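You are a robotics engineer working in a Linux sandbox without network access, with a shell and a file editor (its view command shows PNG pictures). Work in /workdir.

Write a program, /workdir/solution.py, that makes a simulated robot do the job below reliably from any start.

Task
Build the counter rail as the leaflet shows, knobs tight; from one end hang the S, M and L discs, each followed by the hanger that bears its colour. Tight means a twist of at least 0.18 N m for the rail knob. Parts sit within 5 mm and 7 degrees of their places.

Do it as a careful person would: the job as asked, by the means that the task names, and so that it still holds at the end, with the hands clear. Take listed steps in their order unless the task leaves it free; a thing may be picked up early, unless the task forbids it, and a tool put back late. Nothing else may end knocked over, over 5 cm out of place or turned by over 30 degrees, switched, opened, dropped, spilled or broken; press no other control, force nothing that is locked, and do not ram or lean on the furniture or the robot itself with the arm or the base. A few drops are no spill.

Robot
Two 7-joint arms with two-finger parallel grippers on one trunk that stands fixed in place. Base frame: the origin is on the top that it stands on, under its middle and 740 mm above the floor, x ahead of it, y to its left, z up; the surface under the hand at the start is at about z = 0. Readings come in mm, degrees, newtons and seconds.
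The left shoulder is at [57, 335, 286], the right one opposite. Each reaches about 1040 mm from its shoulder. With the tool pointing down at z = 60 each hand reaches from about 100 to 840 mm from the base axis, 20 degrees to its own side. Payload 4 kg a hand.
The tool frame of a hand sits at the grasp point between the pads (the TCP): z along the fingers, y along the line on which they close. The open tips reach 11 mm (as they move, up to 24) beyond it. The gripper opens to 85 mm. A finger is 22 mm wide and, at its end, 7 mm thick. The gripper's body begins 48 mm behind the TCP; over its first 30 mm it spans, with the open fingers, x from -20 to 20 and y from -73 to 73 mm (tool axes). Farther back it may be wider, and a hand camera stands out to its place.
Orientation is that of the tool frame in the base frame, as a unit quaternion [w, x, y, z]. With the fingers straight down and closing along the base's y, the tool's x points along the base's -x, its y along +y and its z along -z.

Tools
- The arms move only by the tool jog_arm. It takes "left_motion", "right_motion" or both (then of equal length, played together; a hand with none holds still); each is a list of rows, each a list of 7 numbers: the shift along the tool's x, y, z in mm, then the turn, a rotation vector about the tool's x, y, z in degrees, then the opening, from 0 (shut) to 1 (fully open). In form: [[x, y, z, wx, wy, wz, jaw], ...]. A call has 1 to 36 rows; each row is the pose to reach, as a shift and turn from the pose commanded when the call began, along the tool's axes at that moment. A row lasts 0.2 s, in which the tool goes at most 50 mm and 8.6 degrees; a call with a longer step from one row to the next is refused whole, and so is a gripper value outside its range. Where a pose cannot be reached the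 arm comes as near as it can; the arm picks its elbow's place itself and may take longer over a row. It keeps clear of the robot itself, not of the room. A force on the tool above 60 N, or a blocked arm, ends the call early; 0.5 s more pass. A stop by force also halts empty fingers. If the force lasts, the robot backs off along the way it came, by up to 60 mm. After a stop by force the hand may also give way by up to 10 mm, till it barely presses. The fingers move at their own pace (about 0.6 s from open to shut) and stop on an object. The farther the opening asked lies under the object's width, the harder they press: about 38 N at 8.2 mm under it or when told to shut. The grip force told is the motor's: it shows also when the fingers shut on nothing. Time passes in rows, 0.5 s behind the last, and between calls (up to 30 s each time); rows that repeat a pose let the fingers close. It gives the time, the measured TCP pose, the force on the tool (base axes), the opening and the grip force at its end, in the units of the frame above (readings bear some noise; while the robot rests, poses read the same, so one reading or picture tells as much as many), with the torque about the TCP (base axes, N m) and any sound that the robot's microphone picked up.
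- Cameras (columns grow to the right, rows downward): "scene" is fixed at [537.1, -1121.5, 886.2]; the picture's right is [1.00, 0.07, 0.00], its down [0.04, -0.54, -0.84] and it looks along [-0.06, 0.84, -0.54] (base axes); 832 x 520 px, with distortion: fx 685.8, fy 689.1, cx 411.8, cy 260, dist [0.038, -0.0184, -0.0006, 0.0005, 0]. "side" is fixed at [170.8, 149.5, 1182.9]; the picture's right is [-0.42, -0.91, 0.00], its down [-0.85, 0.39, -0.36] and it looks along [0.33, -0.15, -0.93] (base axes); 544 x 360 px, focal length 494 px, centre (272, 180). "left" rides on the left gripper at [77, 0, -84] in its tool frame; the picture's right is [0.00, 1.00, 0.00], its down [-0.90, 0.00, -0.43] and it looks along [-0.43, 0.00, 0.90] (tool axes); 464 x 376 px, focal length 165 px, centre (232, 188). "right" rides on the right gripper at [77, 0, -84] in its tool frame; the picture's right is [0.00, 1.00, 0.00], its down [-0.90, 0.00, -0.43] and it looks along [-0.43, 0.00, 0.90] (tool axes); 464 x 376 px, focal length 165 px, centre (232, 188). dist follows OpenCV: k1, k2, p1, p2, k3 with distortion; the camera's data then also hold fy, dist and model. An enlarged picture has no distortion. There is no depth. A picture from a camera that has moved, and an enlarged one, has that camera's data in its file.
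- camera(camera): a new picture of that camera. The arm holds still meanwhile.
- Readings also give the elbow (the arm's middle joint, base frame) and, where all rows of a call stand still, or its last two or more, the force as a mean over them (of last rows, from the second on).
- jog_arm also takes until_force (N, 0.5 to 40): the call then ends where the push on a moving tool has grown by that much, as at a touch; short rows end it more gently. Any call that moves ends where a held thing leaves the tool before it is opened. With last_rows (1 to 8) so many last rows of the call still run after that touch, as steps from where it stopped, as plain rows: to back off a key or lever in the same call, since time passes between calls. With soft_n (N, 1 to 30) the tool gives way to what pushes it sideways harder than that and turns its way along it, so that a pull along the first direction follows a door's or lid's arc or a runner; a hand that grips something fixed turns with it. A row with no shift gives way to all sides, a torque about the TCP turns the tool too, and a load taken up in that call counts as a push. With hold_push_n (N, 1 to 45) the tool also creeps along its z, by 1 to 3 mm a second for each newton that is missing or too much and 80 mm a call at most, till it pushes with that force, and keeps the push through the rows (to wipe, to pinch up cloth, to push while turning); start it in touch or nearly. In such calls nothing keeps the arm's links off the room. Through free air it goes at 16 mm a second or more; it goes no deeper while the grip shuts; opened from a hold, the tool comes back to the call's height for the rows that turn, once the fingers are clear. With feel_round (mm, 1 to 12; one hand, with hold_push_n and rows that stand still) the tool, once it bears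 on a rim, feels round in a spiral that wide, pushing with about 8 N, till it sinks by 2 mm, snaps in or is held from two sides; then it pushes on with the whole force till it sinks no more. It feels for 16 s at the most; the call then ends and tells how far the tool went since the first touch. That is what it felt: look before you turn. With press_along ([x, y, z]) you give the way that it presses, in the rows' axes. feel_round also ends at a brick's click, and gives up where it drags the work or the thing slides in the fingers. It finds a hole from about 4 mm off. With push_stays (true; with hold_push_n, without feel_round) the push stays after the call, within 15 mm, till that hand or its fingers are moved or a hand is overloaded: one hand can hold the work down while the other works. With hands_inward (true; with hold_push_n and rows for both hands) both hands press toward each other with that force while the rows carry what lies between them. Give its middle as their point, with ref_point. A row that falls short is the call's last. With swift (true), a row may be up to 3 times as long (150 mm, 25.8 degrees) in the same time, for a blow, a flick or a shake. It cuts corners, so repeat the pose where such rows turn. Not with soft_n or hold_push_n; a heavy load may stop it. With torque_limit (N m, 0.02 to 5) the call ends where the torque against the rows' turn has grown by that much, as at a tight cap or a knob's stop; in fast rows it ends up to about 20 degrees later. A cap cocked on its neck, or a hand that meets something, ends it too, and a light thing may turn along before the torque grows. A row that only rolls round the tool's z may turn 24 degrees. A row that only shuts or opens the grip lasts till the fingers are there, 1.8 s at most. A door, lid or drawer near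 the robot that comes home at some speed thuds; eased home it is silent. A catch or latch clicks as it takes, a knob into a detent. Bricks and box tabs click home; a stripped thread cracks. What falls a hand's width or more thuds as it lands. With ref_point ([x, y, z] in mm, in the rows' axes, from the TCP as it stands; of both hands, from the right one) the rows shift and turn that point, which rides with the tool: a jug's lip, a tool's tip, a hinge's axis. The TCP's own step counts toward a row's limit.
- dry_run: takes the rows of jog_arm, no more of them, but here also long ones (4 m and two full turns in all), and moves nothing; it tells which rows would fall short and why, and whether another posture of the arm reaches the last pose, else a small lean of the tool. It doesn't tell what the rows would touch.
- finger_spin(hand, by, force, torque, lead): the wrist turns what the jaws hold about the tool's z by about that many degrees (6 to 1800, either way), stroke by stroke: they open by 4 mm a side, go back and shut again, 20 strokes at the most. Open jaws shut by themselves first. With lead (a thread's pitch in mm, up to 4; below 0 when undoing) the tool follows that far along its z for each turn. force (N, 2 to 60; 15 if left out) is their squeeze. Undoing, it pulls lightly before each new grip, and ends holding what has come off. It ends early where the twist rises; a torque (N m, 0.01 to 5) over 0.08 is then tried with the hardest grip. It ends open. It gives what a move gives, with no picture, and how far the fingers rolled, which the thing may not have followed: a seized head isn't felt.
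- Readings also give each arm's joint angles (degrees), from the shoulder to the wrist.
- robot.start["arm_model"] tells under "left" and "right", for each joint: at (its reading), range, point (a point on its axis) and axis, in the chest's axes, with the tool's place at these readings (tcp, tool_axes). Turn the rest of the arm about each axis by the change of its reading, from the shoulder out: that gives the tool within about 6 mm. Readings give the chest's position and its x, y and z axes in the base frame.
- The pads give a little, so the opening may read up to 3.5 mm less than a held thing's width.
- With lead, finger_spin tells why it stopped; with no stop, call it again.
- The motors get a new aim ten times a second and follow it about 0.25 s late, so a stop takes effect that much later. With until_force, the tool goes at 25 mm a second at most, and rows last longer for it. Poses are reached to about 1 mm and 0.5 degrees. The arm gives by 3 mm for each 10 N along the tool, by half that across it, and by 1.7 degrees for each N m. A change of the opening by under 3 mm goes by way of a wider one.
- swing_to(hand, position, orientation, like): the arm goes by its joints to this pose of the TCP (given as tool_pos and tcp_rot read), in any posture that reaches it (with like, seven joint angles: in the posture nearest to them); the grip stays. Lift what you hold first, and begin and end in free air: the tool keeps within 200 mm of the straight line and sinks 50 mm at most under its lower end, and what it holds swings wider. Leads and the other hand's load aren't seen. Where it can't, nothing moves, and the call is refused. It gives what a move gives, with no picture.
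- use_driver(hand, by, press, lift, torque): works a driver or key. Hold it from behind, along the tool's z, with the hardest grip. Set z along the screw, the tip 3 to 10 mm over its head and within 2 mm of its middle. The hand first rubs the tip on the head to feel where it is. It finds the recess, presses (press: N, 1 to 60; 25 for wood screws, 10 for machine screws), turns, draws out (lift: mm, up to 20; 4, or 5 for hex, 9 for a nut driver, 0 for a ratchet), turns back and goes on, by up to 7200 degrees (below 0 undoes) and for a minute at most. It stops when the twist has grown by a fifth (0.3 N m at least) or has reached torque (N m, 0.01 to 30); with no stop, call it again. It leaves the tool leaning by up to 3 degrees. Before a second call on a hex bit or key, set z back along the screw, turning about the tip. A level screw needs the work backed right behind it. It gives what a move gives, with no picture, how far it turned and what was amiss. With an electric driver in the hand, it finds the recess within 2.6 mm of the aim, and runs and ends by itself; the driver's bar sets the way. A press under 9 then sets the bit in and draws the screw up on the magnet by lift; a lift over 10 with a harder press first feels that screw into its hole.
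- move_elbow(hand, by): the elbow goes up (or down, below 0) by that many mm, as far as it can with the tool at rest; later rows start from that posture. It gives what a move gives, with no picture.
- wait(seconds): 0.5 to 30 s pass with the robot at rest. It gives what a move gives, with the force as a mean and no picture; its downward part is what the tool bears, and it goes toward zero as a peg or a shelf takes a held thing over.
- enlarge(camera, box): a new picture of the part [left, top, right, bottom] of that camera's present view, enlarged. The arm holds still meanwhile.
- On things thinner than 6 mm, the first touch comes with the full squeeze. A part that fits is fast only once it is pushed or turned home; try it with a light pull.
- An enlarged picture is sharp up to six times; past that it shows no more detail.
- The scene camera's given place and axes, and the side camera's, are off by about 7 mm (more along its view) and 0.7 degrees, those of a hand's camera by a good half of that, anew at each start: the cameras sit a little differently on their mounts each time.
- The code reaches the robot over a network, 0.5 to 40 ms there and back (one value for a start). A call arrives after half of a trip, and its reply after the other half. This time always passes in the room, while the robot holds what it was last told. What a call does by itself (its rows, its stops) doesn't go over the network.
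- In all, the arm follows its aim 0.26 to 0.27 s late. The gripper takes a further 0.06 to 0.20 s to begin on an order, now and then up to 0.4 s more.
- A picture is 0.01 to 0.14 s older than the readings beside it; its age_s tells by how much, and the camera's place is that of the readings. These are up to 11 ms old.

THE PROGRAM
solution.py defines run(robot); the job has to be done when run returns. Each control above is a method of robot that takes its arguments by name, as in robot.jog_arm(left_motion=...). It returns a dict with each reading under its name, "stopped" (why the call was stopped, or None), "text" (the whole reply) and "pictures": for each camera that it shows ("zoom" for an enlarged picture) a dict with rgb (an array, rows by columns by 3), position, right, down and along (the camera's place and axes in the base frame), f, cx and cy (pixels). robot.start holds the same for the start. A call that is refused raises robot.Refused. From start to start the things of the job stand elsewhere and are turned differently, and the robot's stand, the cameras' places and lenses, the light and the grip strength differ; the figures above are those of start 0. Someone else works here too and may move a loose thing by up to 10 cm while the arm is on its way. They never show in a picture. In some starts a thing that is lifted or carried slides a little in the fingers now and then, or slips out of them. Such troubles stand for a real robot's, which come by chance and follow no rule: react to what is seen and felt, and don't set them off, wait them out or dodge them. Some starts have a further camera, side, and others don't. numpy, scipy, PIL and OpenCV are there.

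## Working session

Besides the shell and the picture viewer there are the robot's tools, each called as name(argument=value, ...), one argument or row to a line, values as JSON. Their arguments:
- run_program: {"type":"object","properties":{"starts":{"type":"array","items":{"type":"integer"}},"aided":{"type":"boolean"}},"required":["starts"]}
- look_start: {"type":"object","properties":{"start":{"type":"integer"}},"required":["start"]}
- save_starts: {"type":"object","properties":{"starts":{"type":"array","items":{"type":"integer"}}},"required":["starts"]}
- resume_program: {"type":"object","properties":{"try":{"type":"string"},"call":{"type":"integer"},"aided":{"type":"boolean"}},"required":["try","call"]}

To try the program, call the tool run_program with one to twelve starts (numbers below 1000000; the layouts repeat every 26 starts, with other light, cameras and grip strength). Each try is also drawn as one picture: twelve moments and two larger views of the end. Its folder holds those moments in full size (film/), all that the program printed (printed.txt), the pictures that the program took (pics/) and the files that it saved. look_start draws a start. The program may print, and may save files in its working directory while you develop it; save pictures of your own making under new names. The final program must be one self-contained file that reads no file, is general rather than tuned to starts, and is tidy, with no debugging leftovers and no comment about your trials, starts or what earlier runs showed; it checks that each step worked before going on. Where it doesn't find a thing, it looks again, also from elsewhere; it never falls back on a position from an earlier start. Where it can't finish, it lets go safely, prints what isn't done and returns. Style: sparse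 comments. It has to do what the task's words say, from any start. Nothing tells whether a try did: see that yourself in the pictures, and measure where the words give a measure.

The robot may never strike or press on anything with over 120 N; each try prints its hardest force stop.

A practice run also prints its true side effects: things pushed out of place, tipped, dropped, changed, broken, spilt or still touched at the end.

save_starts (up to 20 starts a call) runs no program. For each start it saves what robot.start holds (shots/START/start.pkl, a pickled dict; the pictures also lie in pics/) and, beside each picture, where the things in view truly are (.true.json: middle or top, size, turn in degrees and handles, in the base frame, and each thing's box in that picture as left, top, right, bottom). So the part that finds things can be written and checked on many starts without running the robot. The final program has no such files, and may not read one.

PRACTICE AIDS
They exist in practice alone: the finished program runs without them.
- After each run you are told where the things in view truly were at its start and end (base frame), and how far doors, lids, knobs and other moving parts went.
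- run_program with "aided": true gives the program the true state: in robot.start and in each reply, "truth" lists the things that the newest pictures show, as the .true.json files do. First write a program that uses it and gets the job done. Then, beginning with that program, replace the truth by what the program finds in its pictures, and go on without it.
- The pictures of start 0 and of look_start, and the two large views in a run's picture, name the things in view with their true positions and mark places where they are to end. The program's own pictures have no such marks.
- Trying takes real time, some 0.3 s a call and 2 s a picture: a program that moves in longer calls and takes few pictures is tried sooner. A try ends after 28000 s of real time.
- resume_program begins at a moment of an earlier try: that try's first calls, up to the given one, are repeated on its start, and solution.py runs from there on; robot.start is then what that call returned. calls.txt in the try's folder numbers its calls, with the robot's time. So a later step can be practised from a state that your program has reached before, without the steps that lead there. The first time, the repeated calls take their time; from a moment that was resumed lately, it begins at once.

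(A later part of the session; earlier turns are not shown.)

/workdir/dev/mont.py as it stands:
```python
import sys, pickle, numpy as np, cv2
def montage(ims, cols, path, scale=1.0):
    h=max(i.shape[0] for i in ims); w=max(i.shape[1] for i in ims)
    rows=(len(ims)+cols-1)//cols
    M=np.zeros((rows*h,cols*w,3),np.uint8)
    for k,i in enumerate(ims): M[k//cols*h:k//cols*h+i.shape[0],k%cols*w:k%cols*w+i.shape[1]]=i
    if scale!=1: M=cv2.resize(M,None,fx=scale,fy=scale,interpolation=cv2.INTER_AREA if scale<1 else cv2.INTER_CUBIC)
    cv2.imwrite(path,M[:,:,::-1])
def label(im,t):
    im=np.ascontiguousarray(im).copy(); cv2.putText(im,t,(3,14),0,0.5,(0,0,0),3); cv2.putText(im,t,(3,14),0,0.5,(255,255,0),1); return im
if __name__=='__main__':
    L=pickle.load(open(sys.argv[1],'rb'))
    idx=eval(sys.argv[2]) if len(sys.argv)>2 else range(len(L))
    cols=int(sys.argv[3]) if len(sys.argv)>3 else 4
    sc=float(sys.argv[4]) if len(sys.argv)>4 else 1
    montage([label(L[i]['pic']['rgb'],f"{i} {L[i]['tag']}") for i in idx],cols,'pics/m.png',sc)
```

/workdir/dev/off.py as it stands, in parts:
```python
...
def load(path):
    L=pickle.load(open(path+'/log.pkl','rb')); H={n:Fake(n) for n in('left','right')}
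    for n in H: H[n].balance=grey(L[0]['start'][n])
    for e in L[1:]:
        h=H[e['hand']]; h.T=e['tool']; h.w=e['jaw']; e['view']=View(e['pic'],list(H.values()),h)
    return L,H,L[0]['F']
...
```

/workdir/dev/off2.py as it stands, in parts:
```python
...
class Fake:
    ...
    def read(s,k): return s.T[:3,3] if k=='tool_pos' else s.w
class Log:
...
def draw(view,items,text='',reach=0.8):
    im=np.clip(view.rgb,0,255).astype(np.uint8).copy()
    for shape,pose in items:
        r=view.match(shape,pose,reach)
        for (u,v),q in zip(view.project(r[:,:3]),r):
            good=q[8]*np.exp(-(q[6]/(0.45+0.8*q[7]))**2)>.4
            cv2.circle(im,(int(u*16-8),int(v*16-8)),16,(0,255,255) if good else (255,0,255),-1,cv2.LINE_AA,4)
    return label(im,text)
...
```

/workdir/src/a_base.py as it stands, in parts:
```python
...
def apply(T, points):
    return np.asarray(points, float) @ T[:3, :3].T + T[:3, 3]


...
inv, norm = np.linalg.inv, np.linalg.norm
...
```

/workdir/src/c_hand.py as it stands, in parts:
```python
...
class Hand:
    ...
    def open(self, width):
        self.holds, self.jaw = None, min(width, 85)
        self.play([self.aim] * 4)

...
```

run_program(
  starts=[11,12,13,14,15,16,17,18,19,20,21,22],
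  aided=true,
)

```text
start 11: the program did not end by itself; ended at 60 s after 67 calls; force stops 0; side effects: none; picture: runs/024_start11/film.png
truly, at the start (base frame, mm): rail upright middle [594.0, 255.0, 117.0], turned 45.0 degrees; rail upright middle [658.0, 318.0, 117.0], turned 45.0 degrees; notched bar middle [544.0, -92.0, 29.0], turned 45.0 degrees; yellow size disc middle [739.0, 258.0, 48.0], turned 45.0 degrees; small child hanger middle [230.0, -251.0, 86.0], turned 45.0 degrees; green size disc middle [661.0, 180.0, 48.0], turned 45.0 degrees; medium child hanger middle [191.0, -289.0, 86.0], turned 45.0 degrees; red size disc middle [700.0, 219.0, 48.0], turned 45.0 degrees; large child hanger middle [269.0, -212.0, 86.0], turned 45.0 degrees; rail knob middle [739.0, 110.0, 25.0], turned 45.0 degrees; rail knob middle [803.0, 173.0, 25.0], turned 45.0 degrees; rail foot middle [453.0, 0.0, 26.0], turned 45.0 degrees; rail board middle [467.0, -14.0, 32.0], turned 45.0 degrees; rail leaflet middle [288.0, 245.0, 133.0], turned 41.0 degrees
truly, at the end (base frame, mm): rail upright middle [594.0, 255.0, 117.0], turned 45.0 degrees; rail upright middle [658.0, 318.0, 117.0], turned 45.0 degrees; notched bar middle [544.0, -92.0, 29.0], turned 45.0 degrees; yellow size disc middle [739.0, 258.0, 48.0], turned 45.0 degrees; small child hanger middle [230.0, -251.0, 86.0], turned 45.0 degrees; green size disc middle [661.0, 180.0, 48.0], turned 45.0 degrees; medium child hanger middle [191.0, -289.0, 86.0], turned 45.0 degrees; red size disc middle [700.0, 219.0, 48.0], turned 45.0 degrees; large child hanger middle [269.0, -212.0, 86.0], turned 45.0 degrees; rail knob middle [739.0, 110.0, 25.0], turned 45.0 degrees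; rail knob middle [803.0, 173.0, 25.0], turned 45.0 degrees; rail foot middle [453.0, 0.0, 26.0], turned 45.0 degrees; rail board middle [467.0, -14.0, 32.0], turned 45.0 degrees; rail leaflet middle [288.0, 245.0, 133.0], turned 41.0 degrees

start 12: the program ran to its end; ended at 346 s after 246 calls; force stops 0; side effects: none; picture: runs/024_start12/film.png
truly, at the start (base frame, mm): rail upright middle [594.0, 254.0, 117.0], turned 45.0 degrees; rail upright middle [658.0, 318.0, 117.0], turned 45.0 degrees; notched bar middle [544.0, -92.0, 29.0], turned 45.0 degrees; yellow size disc middle [739.0, 258.0, 48.0], turned 45.0 degrees; small child hanger middle [230.0, -251.0, 86.0], turned 45.0 degrees; green size disc middle [661.0, 180.0, 48.0], turned 45.0 degrees; medium child hanger middle [191.0, -290.0, 86.0], turned 45.0 degrees; red size disc middle [700.0, 219.0, 48.0], turned 45.0 degrees; large child hanger middle [269.0, -212.0, 86.0], turned 45.0 degrees; rail knob middle [739.0, 109.0, 25.0], turned 45.0 degrees; rail knob middle [803.0, 173.0, 25.0], turned 45.0 degrees; rail foot middle [453.0, 0.0, 26.0], turned 45.0 degrees; rail board middle [467.0, -14.0, 32.0], turned 45.0 degrees
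truly, at the end (base frame, mm): rail upright middle [318.0, -135.0, 121.0], turned 45.0 degrees; rail upright middle [625.0, 235.0, 117.0], turned 45.0 degrees; notched bar middle [544.0, -92.0, 29.0], turned 45.0 degrees; yellow size disc middle [739.0, 258.0, 48.0], turned 45.0 degrees; small child hanger middle [230.0, -251.0, 86.0], turned 45.0 degrees; green size disc middle [661.0, 180.0, 48.0], turned 45.0 degrees; medium child hanger middle [191.0, -289.0, 86.0], turned 45.0 degrees; red size disc middle [700.0, 219.0, 48.0], turned 45.0 degrees; large child hanger middle [269.0, -212.0, 86.0], turned 45.0 degrees; rail knob middle [739.0, 109.0, 25.0], turned 45.0 degrees; rail knob middle [803.0, 173.0, 25.0], turned 45.0 degrees

start 13: the program ran to its end; ended at 301 s after 217 calls; force stops 0; side effects: none; picture: runs/024_start13/film.png
truly, at the start (base frame, mm): rail upright middle [629.0, 290.0, 117.0], turned 45.0 degrees; rail upright middle [693.0, 354.0, 117.0], turned 45.0 degrees; notched bar middle [580.0, -57.0, 29.0], turned 45.0 degrees; yellow size disc middle [774.0, 293.0, 48.0], turned 45.0 degrees; small child hanger middle [266.0, -215.0, 86.0], turned 45.0 degrees; green size disc middle [697.0, 216.0, 48.0], turned 45.0 degrees; medium child hanger middle [227.0, -254.0, 86.0], turned 45.0 degrees; red size disc middle [735.0, 255.0, 48.0], turned 45.0 degrees; large child hanger middle [304.0, -176.0, 86.0], turned 45.0 degrees; rail knob middle [774.0, 145.0, 25.0], turned 45.0 degrees; rail knob middle [838.0, 209.0, 25.0], turned 45.0 degrees; rail foot middle [488.0, 35.0, 26.0], turned 45.0 degrees
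truly, at the end (base frame, mm): rail upright middle [354.0, -99.0, 121.0], turned 45.0 degrees; rail upright middle [622.0, 170.0, 121.0], turned -46.0 degrees; notched bar middle [575.0, -55.0, 31.0], turned 45.0 degrees; yellow size disc middle [774.0, 293.0, 48.0], turned 45.0 degrees; small child hanger middle [266.0, -215.0, 86.0], turned 45.0 degrees; green size disc middle [697.0, 216.0, 48.0], turned 45.0 degrees; medium child hanger middle [227.0, -254.0, 86.0], turned 45.0 degrees; red size disc middle [735.0, 255.0, 48.0], turned 45.0 degrees; large child hanger middle [305.0, -176.0, 86.0], turned 45.0 degrees; rail knob middle [774.0, 145.0, 25.0], turned 45.0 degrees; rail knob middle [838.0, 209.0, 25.0], turned 45.0 degrees

start 14: the program ran to its end; ended at 292 s after 163 calls; force stops 0; side effects: none; picture: runs/024_start14/film.png
truly, at the start (base frame, mm): rail upright middle [629.0, 290.0, 117.0], turned 45.0 degrees; rail upright middle [693.0, 353.0, 117.0], turned 45.0 degrees; notched bar middle [580.0, -57.0, 29.0], turned 45.0 degrees; yellow size disc middle [774.0, 293.0, 48.0], turned 45.0 degrees; small child hanger middle [266.0, -215.0, 86.0], turned 45.0 degrees; green size disc middle [697.0, 216.0, 48.0], turned 45.0 degrees; medium child hanger middle [227.0, -254.0, 86.0], turned 45.0 degrees; red size disc middle [735.0, 254.0, 48.0], turned 45.0 degrees; large child hanger middle [304.0, -176.0, 86.0], turned 45.0 degrees; rail knob middle [774.0, 145.0, 25.0], turned 45.0 degrees; rail knob middle [838.0, 208.0, 25.0], turned 45.0 degrees; rail foot middle [488.0, 35.0, 26.0], turned 45.0 degrees; rail board middle [502.0, 21.0, 32.0], turned 45.0 degrees
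truly, at the end (base frame, mm): rail upright middle [353.0, -99.0, 121.0], turned 45.0 degrees; rail upright middle [693.0, 353.0, 117.0], turned 45.0 degrees; notched bar middle [580.0, -57.0, 29.0], turned 45.0 degrees; yellow size disc middle [774.0, 293.0, 48.0], turned 45.0 degrees; small child hanger middle [266.0, -215.0, 86.0], turned 45.0 degrees; green size disc middle [697.0, 216.0, 48.0], turned 45.0 degrees; medium child hanger middle [227.0, -254.0, 86.0], turned 45.0 degrees; red size disc middle [735.0, 254.0, 48.0], turned 45.0 degrees; large child hanger middle [304.0, -176.0, 86.0], turned 45.0 degrees; rail knob middle [774.0, 145.0, 25.0], turned 45.0 degrees; rail knob middle [838.0, 208.0, 25.0], turned 45.0 degrees

start 15: the program ran to its end; ended at 1033 s after 533 calls; force stops 0; side effects: none; picture: runs/024_start15/film.png
truly, at the start (base frame, mm): rail upright middle [629.0, 290.0, 117.0], turned 45.0 degrees; rail upright middle [693.0, 353.0, 117.0], turned 45.0 degrees; notched bar middle [580.0, -57.0, 29.0], turned 45.0 degrees; yellow size disc middle [774.0, 293.0, 48.0], turned 45.0 degrees; small child hanger middle [266.0, -215.0, 86.0], turned 45.0 degrees; green size disc middle [697.0, 216.0, 48.0], turned 45.0 degrees; medium child hanger middle [227.0, -254.0, 86.0], turned 45.0 degrees; red size disc middle [735.0, 254.0, 48.0], turned 45.0 degrees; large child hanger middle [304.0, -176.0, 86.0], turned 45.0 degrees; rail knob middle [774.0, 145.0, 25.0], turned 45.0 degrees; rail knob middle [838.0, 208.0, 25.0], turned 45.0 degrees; rail foot middle [488.0, 35.0, 26.0], turned 45.0 degrees; rail board middle [502.0, 21.0, 32.0], turned 45.0 degrees
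truly, at the end (base frame, mm): rail upright middle [354.0, -99.0, 121.0], turned 43.0 degrees; rail upright middle [622.0, 169.0, 121.0], turned 43.0 degrees; notched bar middle [488.0, 35.0, 205.0], turned 45.0 degrees; yellow size disc middle [399.0, -53.0, 202.0], turned 45.0 degrees; small child hanger middle [434.0, -15.0, 139.0], turned 45.0 degrees; green size disc middle [470.0, 17.0, 202.0], turned 45.0 degrees; medium child hanger middle [506.0, 54.0, 139.0], turned 45.0 degrees; red size disc middle [541.0, 89.0, 202.0], turned 46.0 degrees; large child hanger middle [575.0, 125.0, 139.0], turned 45.0 degrees; rail knob middle [354.0, -99.0, 229.0], turned 139.0 degrees; rail knob middle [622.0, 169.0, 229.0], turned -165.0 degrees; rail leaflet middle [296.0, 240.0, 133.0], turned 42.0 degrees; rail foot middle [488.0, 35.0, 26.0], turned 45.0 degrees; rail board middle [502.0, 21.0, 32.0], turned 45.0 degrees

start 16: the program did not end by itself; ended at 60 s after 67 calls; force stops 0; side effects: none; picture: runs/024_start16/film.png
truly, at the start (base frame, mm): rail upright middle [629.0, 290.0, 117.0], turned 45.0 degrees; rail upright middle [693.0, 354.0, 117.0], turned 45.0 degrees; notched bar middle [580.0, -57.0, 29.0], turned 45.0 degrees; yellow size disc middle [774.0, 293.0, 48.0], turned 45.0 degrees; small child hanger middle [266.0, -215.0, 86.0], turned 45.0 degrees; green size disc middle [697.0, 216.0, 48.0], turned 45.0 degrees; medium child hanger middle [227.0, -254.0, 86.0], turned 45.0 degrees; red size disc middle [735.0, 255.0, 48.0], turned 45.0 degrees; large child hanger middle [304.0, -176.0, 86.0], turned 45.0 degrees; rail knob middle [774.0, 145.0, 25.0], turned 45.0 degrees; rail knob middle [838.0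, 209.0, 25.0], turned 45.0 degrees; rail foot middle [488.0, 35.0, 26.0], turned 45.0 degrees; rail board middle [502.0, 21.0, 32.0], turned 45.0 degrees; rail leaflet middle [243.0, 179.0, 133.0], turned 45.0 degrees
truly, at the end (base frame, mm): rail upright middle [629.0, 290.0, 117.0], turned 45.0 degrees; rail upright middle [693.0, 354.0, 117.0], turned 45.0 degrees; notched bar middle [580.0, -57.0, 29.0], turned 45.0 degrees; yellow size disc middle [774.0, 293.0, 48.0], turned 45.0 degrees; small child hanger middle [266.0, -215.0, 86.0], turned 45.0 degrees; green size disc middle [697.0, 216.0, 48.0], turned 45.0 degrees; medium child hanger middle [227.0, -254.0, 86.0], turned 45.0 degrees; red size disc middle [735.0, 255.0, 48.0], turned 45.0 degrees; large child hanger middle [304.0, -176.0, 86.0], turned 45.0 degrees; rail knob middle [774.0, 145.0, 25.0], turned 45.0 degrees; rail knob middle [838.0, 209.0, 25.0], turned 45.0 degrees; rail foot middle [488.0, 35.0, 26.0], turned 45.0 degrees; rail board middle [502.0, 21.0, 32.0], turned 45.0 degrees; rail leaflet middle [243.0, 179.0, 133.0], turned 45.0 degrees

start 17: the program ran to its end; ended at 1011 s after 534 calls; force stops 0; side effects: none; picture: runs/024_start17/film.png
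truly, at the start (base frame, mm): rail upright middle [629.0, 290.0, 117.0], turned 45.0 degrees; rail upright middle [693.0, 353.0, 117.0], turned 45.0 degrees; notched bar middle [580.0, -57.0, 29.0], turned 45.0 degrees; yellow size disc middle [774.0, 293.0, 48.0], turned 45.0 degrees; small child hanger middle [266.0, -215.0, 86.0], turned 45.0 degrees; green size disc middle [697.0, 216.0, 48.0], turned 45.0 degrees; medium child hanger middle [227.0, -254.0, 86.0], turned 45.0 degrees; red size disc middle [735.0, 254.0, 48.0], turned 45.0 degrees; large child hanger middle [304.0, -176.0, 86.0], turned 45.0 degrees; rail knob middle [774.0, 145.0, 25.0], turned 45.0 degrees; rail knob middle [838.0, 208.0, 25.0], turned 45.0 degrees; rail foot middle [488.0, 35.0, 26.0], turned 45.0 degrees; rail board middle [502.0, 21.0, 32.0], turned 45.0 degrees
truly, at the end (base frame, mm): rail upright middle [354.0, -99.0, 121.0], turned 44.0 degrees; rail upright middle [623.0, 170.0, 121.0], turned -47.0 degrees; notched bar middle [488.0, 35.0, 205.0], turned 45.0 degrees; yellow size disc middle [400.0, -54.0, 202.0], turned 45.0 degrees; small child hanger middle [434.0, -17.0, 139.0], turned 45.0 degrees; green size disc middle [470.0, 17.0, 202.0], turned 45.0 degrees; medium child hanger middle [506.0, 53.0, 139.0], turned 45.0 degrees; red size disc middle [541.0, 87.0, 202.0], turned 46.0 degrees; large child hanger middle [577.0, 123.0, 139.0], turned 45.0 degrees; rail knob middle [354.0, -100.0, 229.0], turned 127.0 degrees; rail knob middle [623.0, 170.0, 229.0], turned -166.0 degrees; rail foot middle [488.0, 35.0, 26.0], turned 45.0 degrees; rail leaflet middle [229.0, 181.0, 133.0], turned 54.0 degrees; rail board middle [502.0, 21.0, 32.0], turned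 45.0 degrees

start 18: the program ran to its end; ended at 1036 s after 543 calls; force stops 0; side effects: none; picture: runs/024_start18/film.png
truly, at the start (base frame, mm): rail upright middle [629.0, 290.0, 117.0], turned 45.0 degrees; rail upright middle [693.0, 353.0, 117.0], turned 45.0 degrees; notched bar middle [580.0, -57.0, 29.0], turned 45.0 degrees; yellow size disc middle [774.0, 293.0, 48.0], turned 45.0 degrees; small child hanger middle [266.0, -215.0, 86.0], turned 45.0 degrees; green size disc middle [697.0, 216.0, 48.0], turned 45.0 degrees; medium child hanger middle [227.0, -254.0, 86.0], turned 45.0 degrees; red size disc middle [735.0, 254.0, 48.0], turned 45.0 degrees; large child hanger middle [304.0, -176.0, 86.0], turned 45.0 degrees; rail knob middle [774.0, 145.0, 25.0], turned 45.0 degrees; rail knob middle [838.0, 208.0, 25.0], turned 45.0 degrees; rail foot middle [488.0, 35.0, 26.0], turned 45.0 degrees; rail board middle [502.0, 21.0, 32.0], turned 45.0 degrees
truly, at the end (base frame, mm): rail upright middle [354.0, -99.0, 121.0], turned 43.0 degrees; rail upright middle [622.0, 170.0, 121.0], turned -47.0 degrees; notched bar middle [488.0, 36.0, 205.0], turned 45.0 degrees; yellow size disc middle [400.0, -54.0, 202.0], turned 45.0 degrees; small child hanger middle [433.0, -16.0, 139.0], turned 44.0 degrees; green size disc middle [470.0, 18.0, 202.0], turned 45.0 degrees; medium child hanger middle [506.0, 54.0, 139.0], turned 45.0 degrees; red size disc middle [541.0, 89.0, 202.0], turned 45.0 degrees; large child hanger middle [575.0, 125.0, 139.0], turned 45.0 degrees; rail knob middle [354.0, -99.0, 229.0], turned 131.0 degrees; rail knob middle [622.0, 170.0, 229.0], turned -170.0 degrees; rail foot middle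 [488.0, 35.0, 26.0], turned 45.0 degrees; rail leaflet middle [248.0, 213.0, 133.0], turned 35.0 degrees; rail board middle [502.0, 21.0, 32.0], turned 45.0 degrees

start 19: the program ran to its end; ended at 1015 s after 534 calls; force stops 0; side effects: none; picture: runs/024_start19/film.png
truly, at the start (base frame, mm): rail upright middle [629.0, 290.0, 117.0], turned 45.0 degrees; rail upright middle [693.0, 353.0, 117.0], turned 45.0 degrees; notched bar middle [580.0, -57.0, 29.0], turned 45.0 degrees; yellow size disc middle [774.0, 293.0, 48.0], turned 45.0 degrees; small child hanger middle [266.0, -215.0, 86.0], turned 45.0 degrees; green size disc middle [697.0, 216.0, 48.0], turned 45.0 degrees; medium child hanger middle [227.0, -254.0, 86.0], turned 45.0 degrees; red size disc middle [735.0, 254.0, 48.0], turned 45.0 degrees; large child hanger middle [304.0, -176.0, 86.0], turned 45.0 degrees; rail knob middle [774.0, 145.0, 25.0], turned 45.0 degrees; rail knob middle [838.0, 208.0, 25.0], turned 45.0 degrees; rail foot middle [488.0, 35.0, 26.0], turned 45.0 degrees; rail board middle [502.0, 21.0, 32.0], turned 45.0 degrees; white sample box right front ear middle [512.0, -94.0, -128.0], turned to -0.0 degrees (shut 90.0, open 0.0); rail leaflet middle [245.0, 179.0, 133.0], turned 42.0 degrees
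truly, at the end (base frame, mm): rail upright middle [354.0, -99.0, 121.0], turned 45.0 degrees; rail upright middle [622.0, 170.0, 121.0], turned -47.0 degrees; notched bar middle [489.0, 36.0, 205.0], turned 45.0 degrees; yellow size disc middle [400.0, -53.0, 202.0], turned 45.0 degrees; small child hanger middle [434.0, -16.0, 139.0], turned 45.0 degrees; green size disc middle [471.0, 17.0, 202.0], turned 46.0 degrees; medium child hanger middle [506.0, 53.0, 139.0], turned 45.0 degrees; red size disc middle [541.0, 88.0, 202.0], turned 46.0 degrees; large child hanger middle [576.0, 125.0, 139.0], turned 45.0 degrees; rail knob middle [354.0, -99.0, 229.0], turned 127.0 degrees; rail knob middle [622.0, 170.0, 229.0], turned -180.0 degrees; rail foot middle [488.0, 35.0, 26.0], turned 45.0 degrees; rail leaflet middle [245.0, 179.0, 133.0], turned 42.0 degrees; rail board middle [502.0, 21.0, 32.0], turned 45.0 degrees
truly, parts that move: white sample box right front ear turns from 90 (shut) to 0 (open) degrees: -0 at the start, -0 to -0 on the way, -0 at the end; white sample box right side turns from 90 (shut) to 0 (open) degrees: 0 at the start, 0 to 0 on the way, 0 at the end

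start 20: the program ran to its end; ended at 920 s after 444 calls; force stops 0; side effects: none; picture: runs/024_start20/film.png
truly, at the start (base frame, mm): rail upright middle [594.0, 254.0, 117.0], turned 45.0 degrees; rail upright middle [658.0, 318.0, 117.0], turned 45.0 degrees; notched bar middle [544.0, -92.0, 29.0], turned 45.0 degrees; yellow size disc middle [739.0, 258.0, 48.0], turned 45.0 degrees; small child hanger middle [230.0, -251.0, 86.0], turned 45.0 degrees; green size disc middle [661.0, 180.0, 48.0], turned 45.0 degrees; medium child hanger middle [191.0, -290.0, 86.0], turned 45.0 degrees; red size disc middle [700.0, 219.0, 48.0], turned 45.0 degrees; large child hanger middle [269.0, -212.0, 86.0], turned 45.0 degrees; rail knob middle [739.0, 109.0, 25.0], turned 45.0 degrees; rail knob middle [803.0, 173.0, 25.0], turned 45.0 degrees; rail foot middle [453.0, 0.0, 26.0], turned 45.0 degrees; rail board middle [467.0, -14.0, 32.0], turned 45.0 degrees
truly, at the end (base frame, mm): rail upright middle [319.0, -134.0, 121.0], turned 44.0 degrees; rail upright middle [587.0, 134.0, 121.0], turned -47.0 degrees; notched bar middle [453.0, 0.0, 205.0], turned 45.0 degrees; yellow size disc middle [364.0, -88.0, 202.0], turned 45.0 degrees; small child hanger middle [399.0, -52.0, 139.0], turned 45.0 degrees; green size disc middle [435.0, -18.0, 202.0], turned 45.0 degrees; medium child hanger middle [192.0, -289.0, 86.0], turned 45.0 degrees; red size disc middle [505.0, 52.0, 202.0], turned 45.0 degrees; large child hanger middle [270.0, -211.0, 86.0], turned 45.0 degrees; rail knob middle [319.0, -134.0, 229.0], turned 138.0 degrees; rail knob middle [587.0, 134.0, 229.0], turned -178.0 degrees
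truly, parts that move: white sample box lid turns from 90 (shut) to 0 (open) degrees: 0 at the start, 0 to 0 on the way, 0 at the end; white sample box back wall turns from 90 (shut) to 0 (open) degrees: -0 at the start, -0 to -0 on the way, -0 at the end; white sample box inner wall turns from 90 (shut) to 0 (open) degrees: -0 at the start, -0 to -0 on the way, -0 at the end; white sample box front wall turns from 90 (shut) to 0 (open) degrees: -0 at the start, -0 to -0 on the way, -0 at the end; white sample box right front ear turns from 90 (shut) to 0 (open) degrees: -0 at the start, -0 to -0 on the way, -0 at the end; white sample box right lid wing turns from 90 (shut) to 0 (open) degrees: 0 at the start, 0 to 0 on the way, 0 at the end; white sample box right side turns from 90 (shut) to 0 (open) degrees: 0 at the start, 0 to 0 on the way, 0 at the end; white sample box right back ear turns from 90 (shut) to 0 (open) degrees: 0 at the start, 0 to 0 on the way, 0 at the end

start 21: the program ran to its end; ended at 1031 s after 533 calls; force stops 0; side effects: none; picture: runs/024_start21/film.png
truly, at the start (base frame, mm): rail upright middle [629.0, 290.0, 117.0], turned 45.0 degrees; rail upright middle [693.0, 353.0, 117.0], turned 45.0 degrees; notched bar middle [580.0, -57.0, 29.0], turned 45.0 degrees; yellow size disc middle [774.0, 293.0, 48.0], turned 45.0 degrees; small child hanger middle [266.0, -215.0, 86.0], turned 45.0 degrees; green size disc middle [697.0, 216.0, 48.0], turned 45.0 degrees; medium child hanger middle [227.0, -254.0, 86.0], turned 45.0 degrees; red size disc middle [735.0, 254.0, 48.0], turned 45.0 degrees; large child hanger middle [304.0, -176.0, 86.0], turned 45.0 degrees; rail knob middle [774.0, 145.0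, 25.0], turned 45.0 degrees; rail knob middle [838.0, 208.0, 25.0], turned 45.0 degrees; rail foot middle [488.0, 35.0, 26.0], turned 45.0 degrees; rail board middle [502.0, 21.0, 32.0], turned 45.0 degrees; rail leaflet middle [268.0, 184.0, 133.0], turned 44.0 degrees
truly, at the end (base frame, mm): rail upright middle [354.0, -99.0, 121.0], turned 44.0 degrees; rail upright middle [622.0, 169.0, 121.0], turned 43.0 degrees; notched bar middle [488.0, 35.0, 205.0], turned 45.0 degrees; yellow size disc middle [399.0, -54.0, 202.0], turned 45.0 degrees; small child hanger middle [434.0, -17.0, 139.0], turned 45.0 degrees; green size disc middle [470.0, 16.0, 202.0], turned 45.0 degrees; medium child hanger middle [505.0, 53.0, 139.0], turned 45.0 degrees; red size disc middle [541.0, 88.0, 202.0], turned 45.0 degrees; large child hanger middle [576.0, 124.0, 139.0], turned 45.0 degrees; rail knob middle [354.0, -99.0, 229.0], turned 138.0 degrees; rail knob middle [622.0, 169.0, 229.0], turned -171.0 degrees; rail leaflet middle [268.0, 184.0, 133.0], turned 44.0 degrees; rail foot middle [488.0, 35.0, 26.0], turned 45.0 degrees; rail board middle [502.0, 21.0, 32.0], turned 45.0 degrees

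start 22: the program did not end by itself; ended at 60 s after 67 calls; force stops 0; side effects: none; picture: runs/024_start22/film.png
truly, at the start (base frame, mm): rail upright middle [629.0, 290.0, 117.0], turned 45.0 degrees; rail upright middle [693.0, 353.0, 117.0], turned 45.0 degrees; notched bar middle [580.0, -57.0, 29.0], turned 45.0 degrees; yellow size disc middle [774.0, 293.0, 48.0], turned 45.0 degrees; small child hanger middle [266.0, -215.0, 86.0], turned 45.0 degrees; green size disc middle [697.0, 216.0, 48.0], turned 45.0 degrees; medium child hanger middle [227.0, -254.0, 86.0], turned 45.0 degrees; red size disc middle [735.0, 254.0, 48.0], turned 45.0 degrees; large child hanger middle [304.0, -176.0, 86.0], turned 45.0 degrees; rail knob middle [774.0, 145.0, 25.0], turned 45.0 degrees; rail knob middle [838.0, 208.0, 25.0], turned 45.0 degrees; rail foot middle [488.0, 35.0, 26.0], turned 45.0 degrees; rail board middle [502.0, 21.0, 32.0], turned 45.0 degrees
truly, at the end (base frame, mm): rail upright middle [629.0, 290.0, 117.0], turned 45.0 degrees; rail upright middle [693.0, 353.0, 117.0], turned 45.0 degrees; notched bar middle [580.0, -57.0, 29.0], turned 45.0 degrees; yellow size disc middle [774.0, 293.0, 48.0], turned 45.0 degrees; small child hanger middle [266.0, -215.0, 86.0], turned 45.0 degrees; green size disc middle [697.0, 216.0, 48.0], turned 45.0 degrees; medium child hanger middle [227.0, -254.0, 86.0], turned 45.0 degrees; red size disc middle [735.0, 254.0, 48.0], turned 45.0 degrees; large child hanger middle [304.0, -176.0, 86.0], turned 45.0 degrees; rail knob middle [774.0, 145.0, 25.0], turned 45.0 degrees; rail knob middle [838.0, 208.0, 25.0], turned 45.0 degrees; rail foot middle [488.0, 35.0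, 26.0], turned 45.0 degrees; rail board middle [502.0, 21.0, 32.0], turned 45.0 degrees; rail leaflet middle [314.0, 261.0, 133.0], turned 51.0 degrees
```

```bash
cd /workdir; for s in 11 16 22; do echo == $s; ls runs/024_start$s; grep -v '^$' runs/024_start$s/printed.txt | tail -5 | cut -c1-300; done; free -m; for s in 12 13 14 20; do echo == $s;  grep -v '^$' runs/024_start$s/printed.txt | grep -v -e seek -e still | tail -24 | cut -c1-150; done
```

```text
== 11
calls.txt
film
film.png
pics
printed.txt
solution.py
== 16
calls.txt
film
film.png
pics
printed.txt
solution.py
== 22
calls.txt
film
film.png
pics
printed.txt
solution.py
               total        used        free      shared  buff/cache   available
Mem:            3987         363        3016          13         840        3623
Swap:              0           0           0
== 12
    63 letters None [('yellow', [0.39, -0.18, 0.19]), ('green', [0.07, 1.02, 0.1]), ('red', [0.46, 0.26, 1.68])]
    63 choose  first upright [ 280.    79.6  185.2 -126.5  127.5   -0.3] 0
   129 spot    first upright [280.1  79.7 190.9  -0.   -0.2 -89.2] 0.69 pics 47-50
   134 spot    first upright [280.1  79.4 190.8   0.   -0.2 -89.4] 0.75 pics 51-52
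   140 feel    first upright [280.5  78.9 231.4   0.1   0.2 -88.8] 0.68 pics 53-56
   150 feel    first upright [-190.3   -0.3  233.4    0.     0.1  -90.4] 0.61 pics 57-60
   157 lower   first upright [-190.2   -0.4  195.4    0.1    0.   -89.9] 0 0.39
   162 spot    first upright [-190.1   -0.1  194.6   -0.1   -0.2  -90.1] 0.70 pics 61-64
   162 choose  second upright [ 370.    79.5  185.3 -126.1  127.7    0.1] 0
   169 spot    second upright [370.   79.6 190.4  -0.2   0.1  90.4] 0.69 pics 65-68
   174 spot    second upright [370.1  79.7 190.3  -0.1  -0.2  90.5] 0.76 pics 69-70
   180 feel    second upright [370.6  78.8 230.1   0.   -0.1  90.9] 0.64 pics 71-74
second upright: the part slipped in the fingers
   311 choose  second upright [-356.5  111.3  433.2  114.1 -118.7   14. ] 25
   332 spot    second upright [-354.5  104.1  447.9    5.3    6.1   89.9] 0.27 pics 123-124
second upright: the second upright is not where it was
second upright: there is no clear way
Stopped, as left hand out of reach, approached as far as the arm can: row 1 (row 1: joint 6 at its end (1 is at the shoulder); short by 3.0 mm and 1.0
END 345.7 ['second upright', 'bar', 'first knob', 'second knob', 'yellow disc', 'green disc', 'red disc', 'yellow hanger', 'green hanger', 'red hanger
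== 13
   136 feel    first upright [278.6  79.  229.6   0.4   0.1 -89. ] 0.69 pics 53-56
   147 feel    first upright [-189.5    0.4  233.1   -0.2   -0.   -90.5] 0.62 pics 57-60
   153 lower   first upright [-190.    -0.5  194.3   -0.    -0.   -90. ] 0 -0.72
   158 spot    first upright [-190.2   -0.8  194.4   -0.2    0.   -91.2] 0.69 pics 61-64
   158 choose  second upright [ 370.2   80.2  184.5 -178.7   -2.6   -1.5] 0
   165 spot    second upright [370.3  79.9 189.1   0.    0.5   0.4] 0.71 pics 65-68
   170 spot    second upright [370.1  79.8 189.2   0.    0.7   0.3] 0.79 pics 69-70
   175 feel    second upright [369.9  80.4 230.1   0.1  -0.3   0.5] 0.67 pics 71-74
   184 feel    second upright [190.6  -1.  232.9   0.2   0.5 -89.6] 0.66 pics 75-78
   190 lower   second upright [190.4   0.1 193.4   0.    0.  -90.2] 0 -1.56
   195 spot    second upright [190.   -0.1 194.4  -0.    0.1 -90.4] 0.71 pics 79-82
   195 choose  bar [   0.2 -129.9   38.5  176.6    0.    -0.1] 0
   202 spot    bar [   0.2 -130.1   28.6   -0.1    0.5 -180. ] 0.74 pics 83-87
   208 spot    bar [   0.7 -130.1   28.7   -0.6    0.5 -180. ] 0.72 pics 88-89
   213 feel    bar [  -1.  -129.2   64.7   -0.1    1.1 -180. ] 0.71 pics 90-94
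bar: the part slipped in the fingers
bar: the bar cannot be reached
bar: the bar cannot be reached
bar: the bar cannot be reached
bar: the bar cannot be reached
bar: the bar cannot be reached
bar: the bar cannot be reached
Stopped, as left hand out of reach, approached as far as the arm can: row 15 (row 15: joint 6 at its end (1 is at the shoulder); short by 6.0 mm and 1
END 300.8 ['bar', 'first knob', 'second knob', 'yellow disc', 'green disc', 'red disc', 'yellow hanger', 'green hanger', 'red hanger'] 
== 14
    62 letters None [('yellow', [0.31, -0.15, 0.37]), ('green', [0.09, 0.91, 0.06]), ('red', [0.41, 0.25, 1.65])]
    62 choose  first upright [ 279.9   80.   184.6 -128.3  126.     0.1] 0
   102 spot    first upright [279.9  80.1 189.2  -0.   -0.  -89.1] 0.72 pics 47-50
   114 spot    first upright [280.1  80.4 189.2   0.2   0.3 -89.3] 0.79 pics 51-52
   124 feel    first upright [280.1  79.6 230.2   0.1   0.1 -88.7] 0.69 pics 53-56
   142 feel    first upright [-189.7   -1.3  235.    -0.1    0.1  -90.2] 0.59 pics 57-60
   158 lower   first upright [-190.2   -0.9  196.3    0.1    0.2  -90.2] 0 1.32
   164 spot    first upright [-190.1   -0.5  194.9   -0.1   -0.   -90.8] 0.70 pics 61-64
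   164 choose  second upright [ 373.7   83.4  180.2 -179.9   -1.4    0.4] 0
   179 spot    second upright [ 378.1   85.1  186.3    4.5    2.3 -177.5] 0.45 pics 65-68
second upright: the second upright is not where it was
   252 choose  second upright [-325.7  114.1  413.1   37.4 -176.     4.5] 0
   282 spot    second upright [-325.3  113.8  418.3   -3.3   -1.5   14.3] 0.33 pics 85-87
second upright: the second upright is not where it was
Stopped, as left hand out of reach, approached as far as the arm can: row 11 (row 11: joint 6 at its end (1 is at the shoulder); short by 4.0 mm and 0
END 291.7 ['second upright', 'bar', 'first knob', 'second knob', 'yellow disc', 'green disc', 'red disc', 'yellow hanger', 'green hanger', 'red hanger
== 20
   786 choose  red disc [ 329.9  -20.    80.9  126.5 -126.7   -1.2] 0
   792 spot    red disc [329.9 -20.6  47.8   0.1   0.  179.9] 0.60 pics 151-152
   796 spot    red disc [ 330.   -20.4   47.8   -0.1   -0.  -180. ] 0.64 pics 153-153
   802 feel    red disc [330.2 -21.7  98.5   0.2  -0.7 179.8] 0.62 pics 154-155
   811 feel    red disc [ 75.1   0.  262.3  -0.4   0.5 179.6] 0.63 pics 156-157
   820 lower   red disc [ 73.9  -0.8 206.5  -0.2  -0.  179.8] 0 4.46
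   824 spot    red disc [ 74.9  -0.1 201.9  -0.6   0.3 179.8] 0.64 pics 158-159
   824 choose  yellow hanger [-333.9    7.2  154.8  112.7 -112.7   25.4] 0
   830 spot    yellow hanger [-332.7  -19.7  139.8   -0.4    1.    -0.1] 0.58 pics 160-163
   836 spot    yellow hanger [-332.4  -19.8  139.8   -0.4    1.2   -0. ] 0.77 pics 164-165
   842 feel    yellow hanger [-332.5  -19.9  211.3   -1.1    1.1   -0.1] 0.58 pics 166-169
   854 feel    yellow hanger [-76.   44.4 396.2   0.9  -0.3   0. ] 0.71 pics 170-173
   865 feel    yellow hanger [-75.2  18.8 274.2  34.9   0.   -0. ] 0.62 pics 174-177
   880 lower   yellow hanger [-74.5  -0.5 192.2   0.3  -0.    0. ] 0 0.84
   884 spot    yellow hanger [-74.4  -0.4 191.9   1.1   0.    0.1] 0.71 pics 178-181
green hanger: the green hanger cannot be reached
green hanger: the green hanger cannot be reached
green hanger: the green hanger cannot be reached
green hanger: the green hanger cannot be reached
green hanger: the green hanger cannot be reached
green hanger: the green hanger cannot be reached
green hanger: the green hanger cannot be reached
Stopped, as left hand out of reach, approached as far as the arm can: row 9 (row 9: joint 6 at its end (1 is at the shoulder); short by 7.0 mm and 0.0
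END 919.5 ['green hanger', 'red hanger'] 
```

```bash
cd /workdir && cat > dev/sv.py <<'EOF'
exec(open('/workdir/dev/off2.py').read())
G=Log(sys.argv[1]); idx=eval(sys.argv[2]); ims=[]
items=eval(sys.argv[5]) if len(sys.argv)>5 else []
for i in idx: ims.append(draw(G[i],[(s,G.F@p) for s,p in items],str(i)))
montage(ims,int(sys.argv[3]),'pics/m.png',float(sys.argv[4]))
EOF
python - <<'EOF'
exec(open('/workdir/dev/off2.py').read())
G=Log('024_start12')
print([(i,e['hand'],int(e['pic']['f'])) for i,e in enumerate(G.log) if 73<i<93])
print([ (t['name'],apply(inv(G.F),t['centre']).round(),t['tilt']) for t in G.log[78]['truth'] if 'upr' in t['name']])
EOF
python dev/sv.py 024_start12 "range(76,91,2)" 4 0.8
```

```text
[(74, 'right', 989), (75, 'right', 165), (76, 'right', 294), (77, 'left', 165), (78, 'left', 288), (79, 'left', 165), (80, 'left', 288), (81, 'left', 165), (82, 'left', 288), (83, 'left', 165), (84, 'left', 288), (85, 'left', 165), (86, 'left', 288), (87, 'left', 165), (88, 'left', 288), (89, 'left', 165), (90, 'left', 288), (91, 'right', 165), (92, 'right', 294)]
[('rail upright', array([-191.,   -0.,  121.]), 0), ('rail upright', array([288.,  44., 117.]), 0)]
```

View /workdir/pics/m.png

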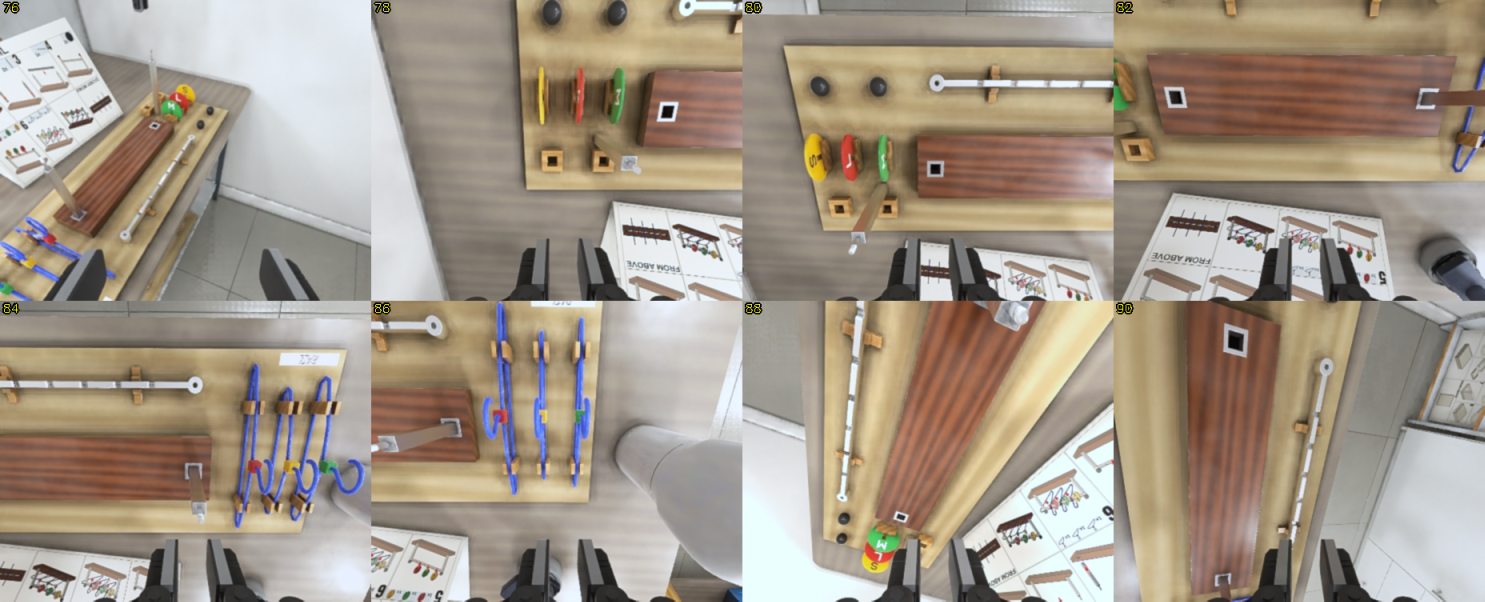

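```bash
cd /workdir && rm -rf runs/00[6-9]_* runs/01[0-5]_*; for d in runs/018_* runs/020_* runs/016* runs/017*; do echo $d $(ls $d | tr '\n' ' '); done; python - <<'EOF'
import pickle,glob
for f in sorted(glob.glob('/workdir/runs/0[12]*/log.pkl')):
    if '024' in f or '021' in f: continue
    d=pickle.load(open(f,'rb')); L=d['log'] if isinstance(d,dict) and 'log' in d else d
    try:
        hits=[(i,t['tilt']) for i,e in enumerate(L) for t in (e.get('truth') or []) if 'knob' in t['name'] and t['tilt']>20]
        print(f,len(L),hits[:20])
    except Exception as e: print(f,type(d),e)
EOF
```

```text
runs/018_start1 calls.txt film film.png log.pkl pics printed.txt solution.py
runs/018_start2 calls.txt film film.png log.pkl pics printed.txt solution.py
runs/018_start3 calls.txt film film.png log.pkl pics printed.txt solution.py
runs/018_start4 calls.txt film film.png log.pkl pics printed.txt solution.py
runs/018_start5 calls.txt film film.png log.pkl pics printed.txt solution.py
runs/018_start6 calls.txt film film.png log.pkl pics printed.txt solution.py
runs/020_start10 cal.pkl calls.txt film film.png log.pkl pics printed.txt solution.py
runs/020_start11 cal.pkl calls.txt film film.png log.pkl pics printed.txt solution.py
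runs/020_start2 cal.pkl calls.txt film film.png log.pkl pics printed.txt solution.py
runs/020_start7 cal.pkl calls.txt film film.png log.pkl pics printed.txt solution.py
runs/020_start8 cal.pkl calls.txt film film.png log.pkl pics printed.txt solution.py
runs/020_start9 cal.pkl calls.txt film film.png log.pkl pics printed.txt solution.py
runs/016_start1 calls.txt film film.png log.pkl pics printed.txt solution.py
runs/017_start0 calls.txt film film.png log.pkl pics printed.txt solution.py
/workdir/runs/016_start1/log.pkl 1 []
/workdir/runs/017_start0/log.pkl 10 []
/workdir/runs/018_start1/log.pkl 20 []
/workdir/runs/018_start2/log.pkl 13 []
/workdir/runs/018_start3/log.pkl 14 []
/workdir/runs/018_start4/log.pkl 27 [(3, 90), (5, 90), (7, 84), (9, 87), (10, 87), (12, 180), (14, 180), (15, 180), (18, 180), (21, 180), (24, 180)]
/workdir/runs/018_start5/log.pkl 16 []
/workdir/runs/018_start6/log.pkl 13 []
/workdir/runs/019_start0/log.pkl 193 []
/workdir/runs/020_start10/log.pkl 255 []
/workdir/runs/020_start11/log.pkl 209 []
/workdir/runs/020_start2/log.pkl 255 []
/workdir/runs/020_start7/log.pkl 97 []
/workdir/runs/020_start8/log.pkl 255 []
/workdir/runs/020_start9/log.pkl 241 []
```

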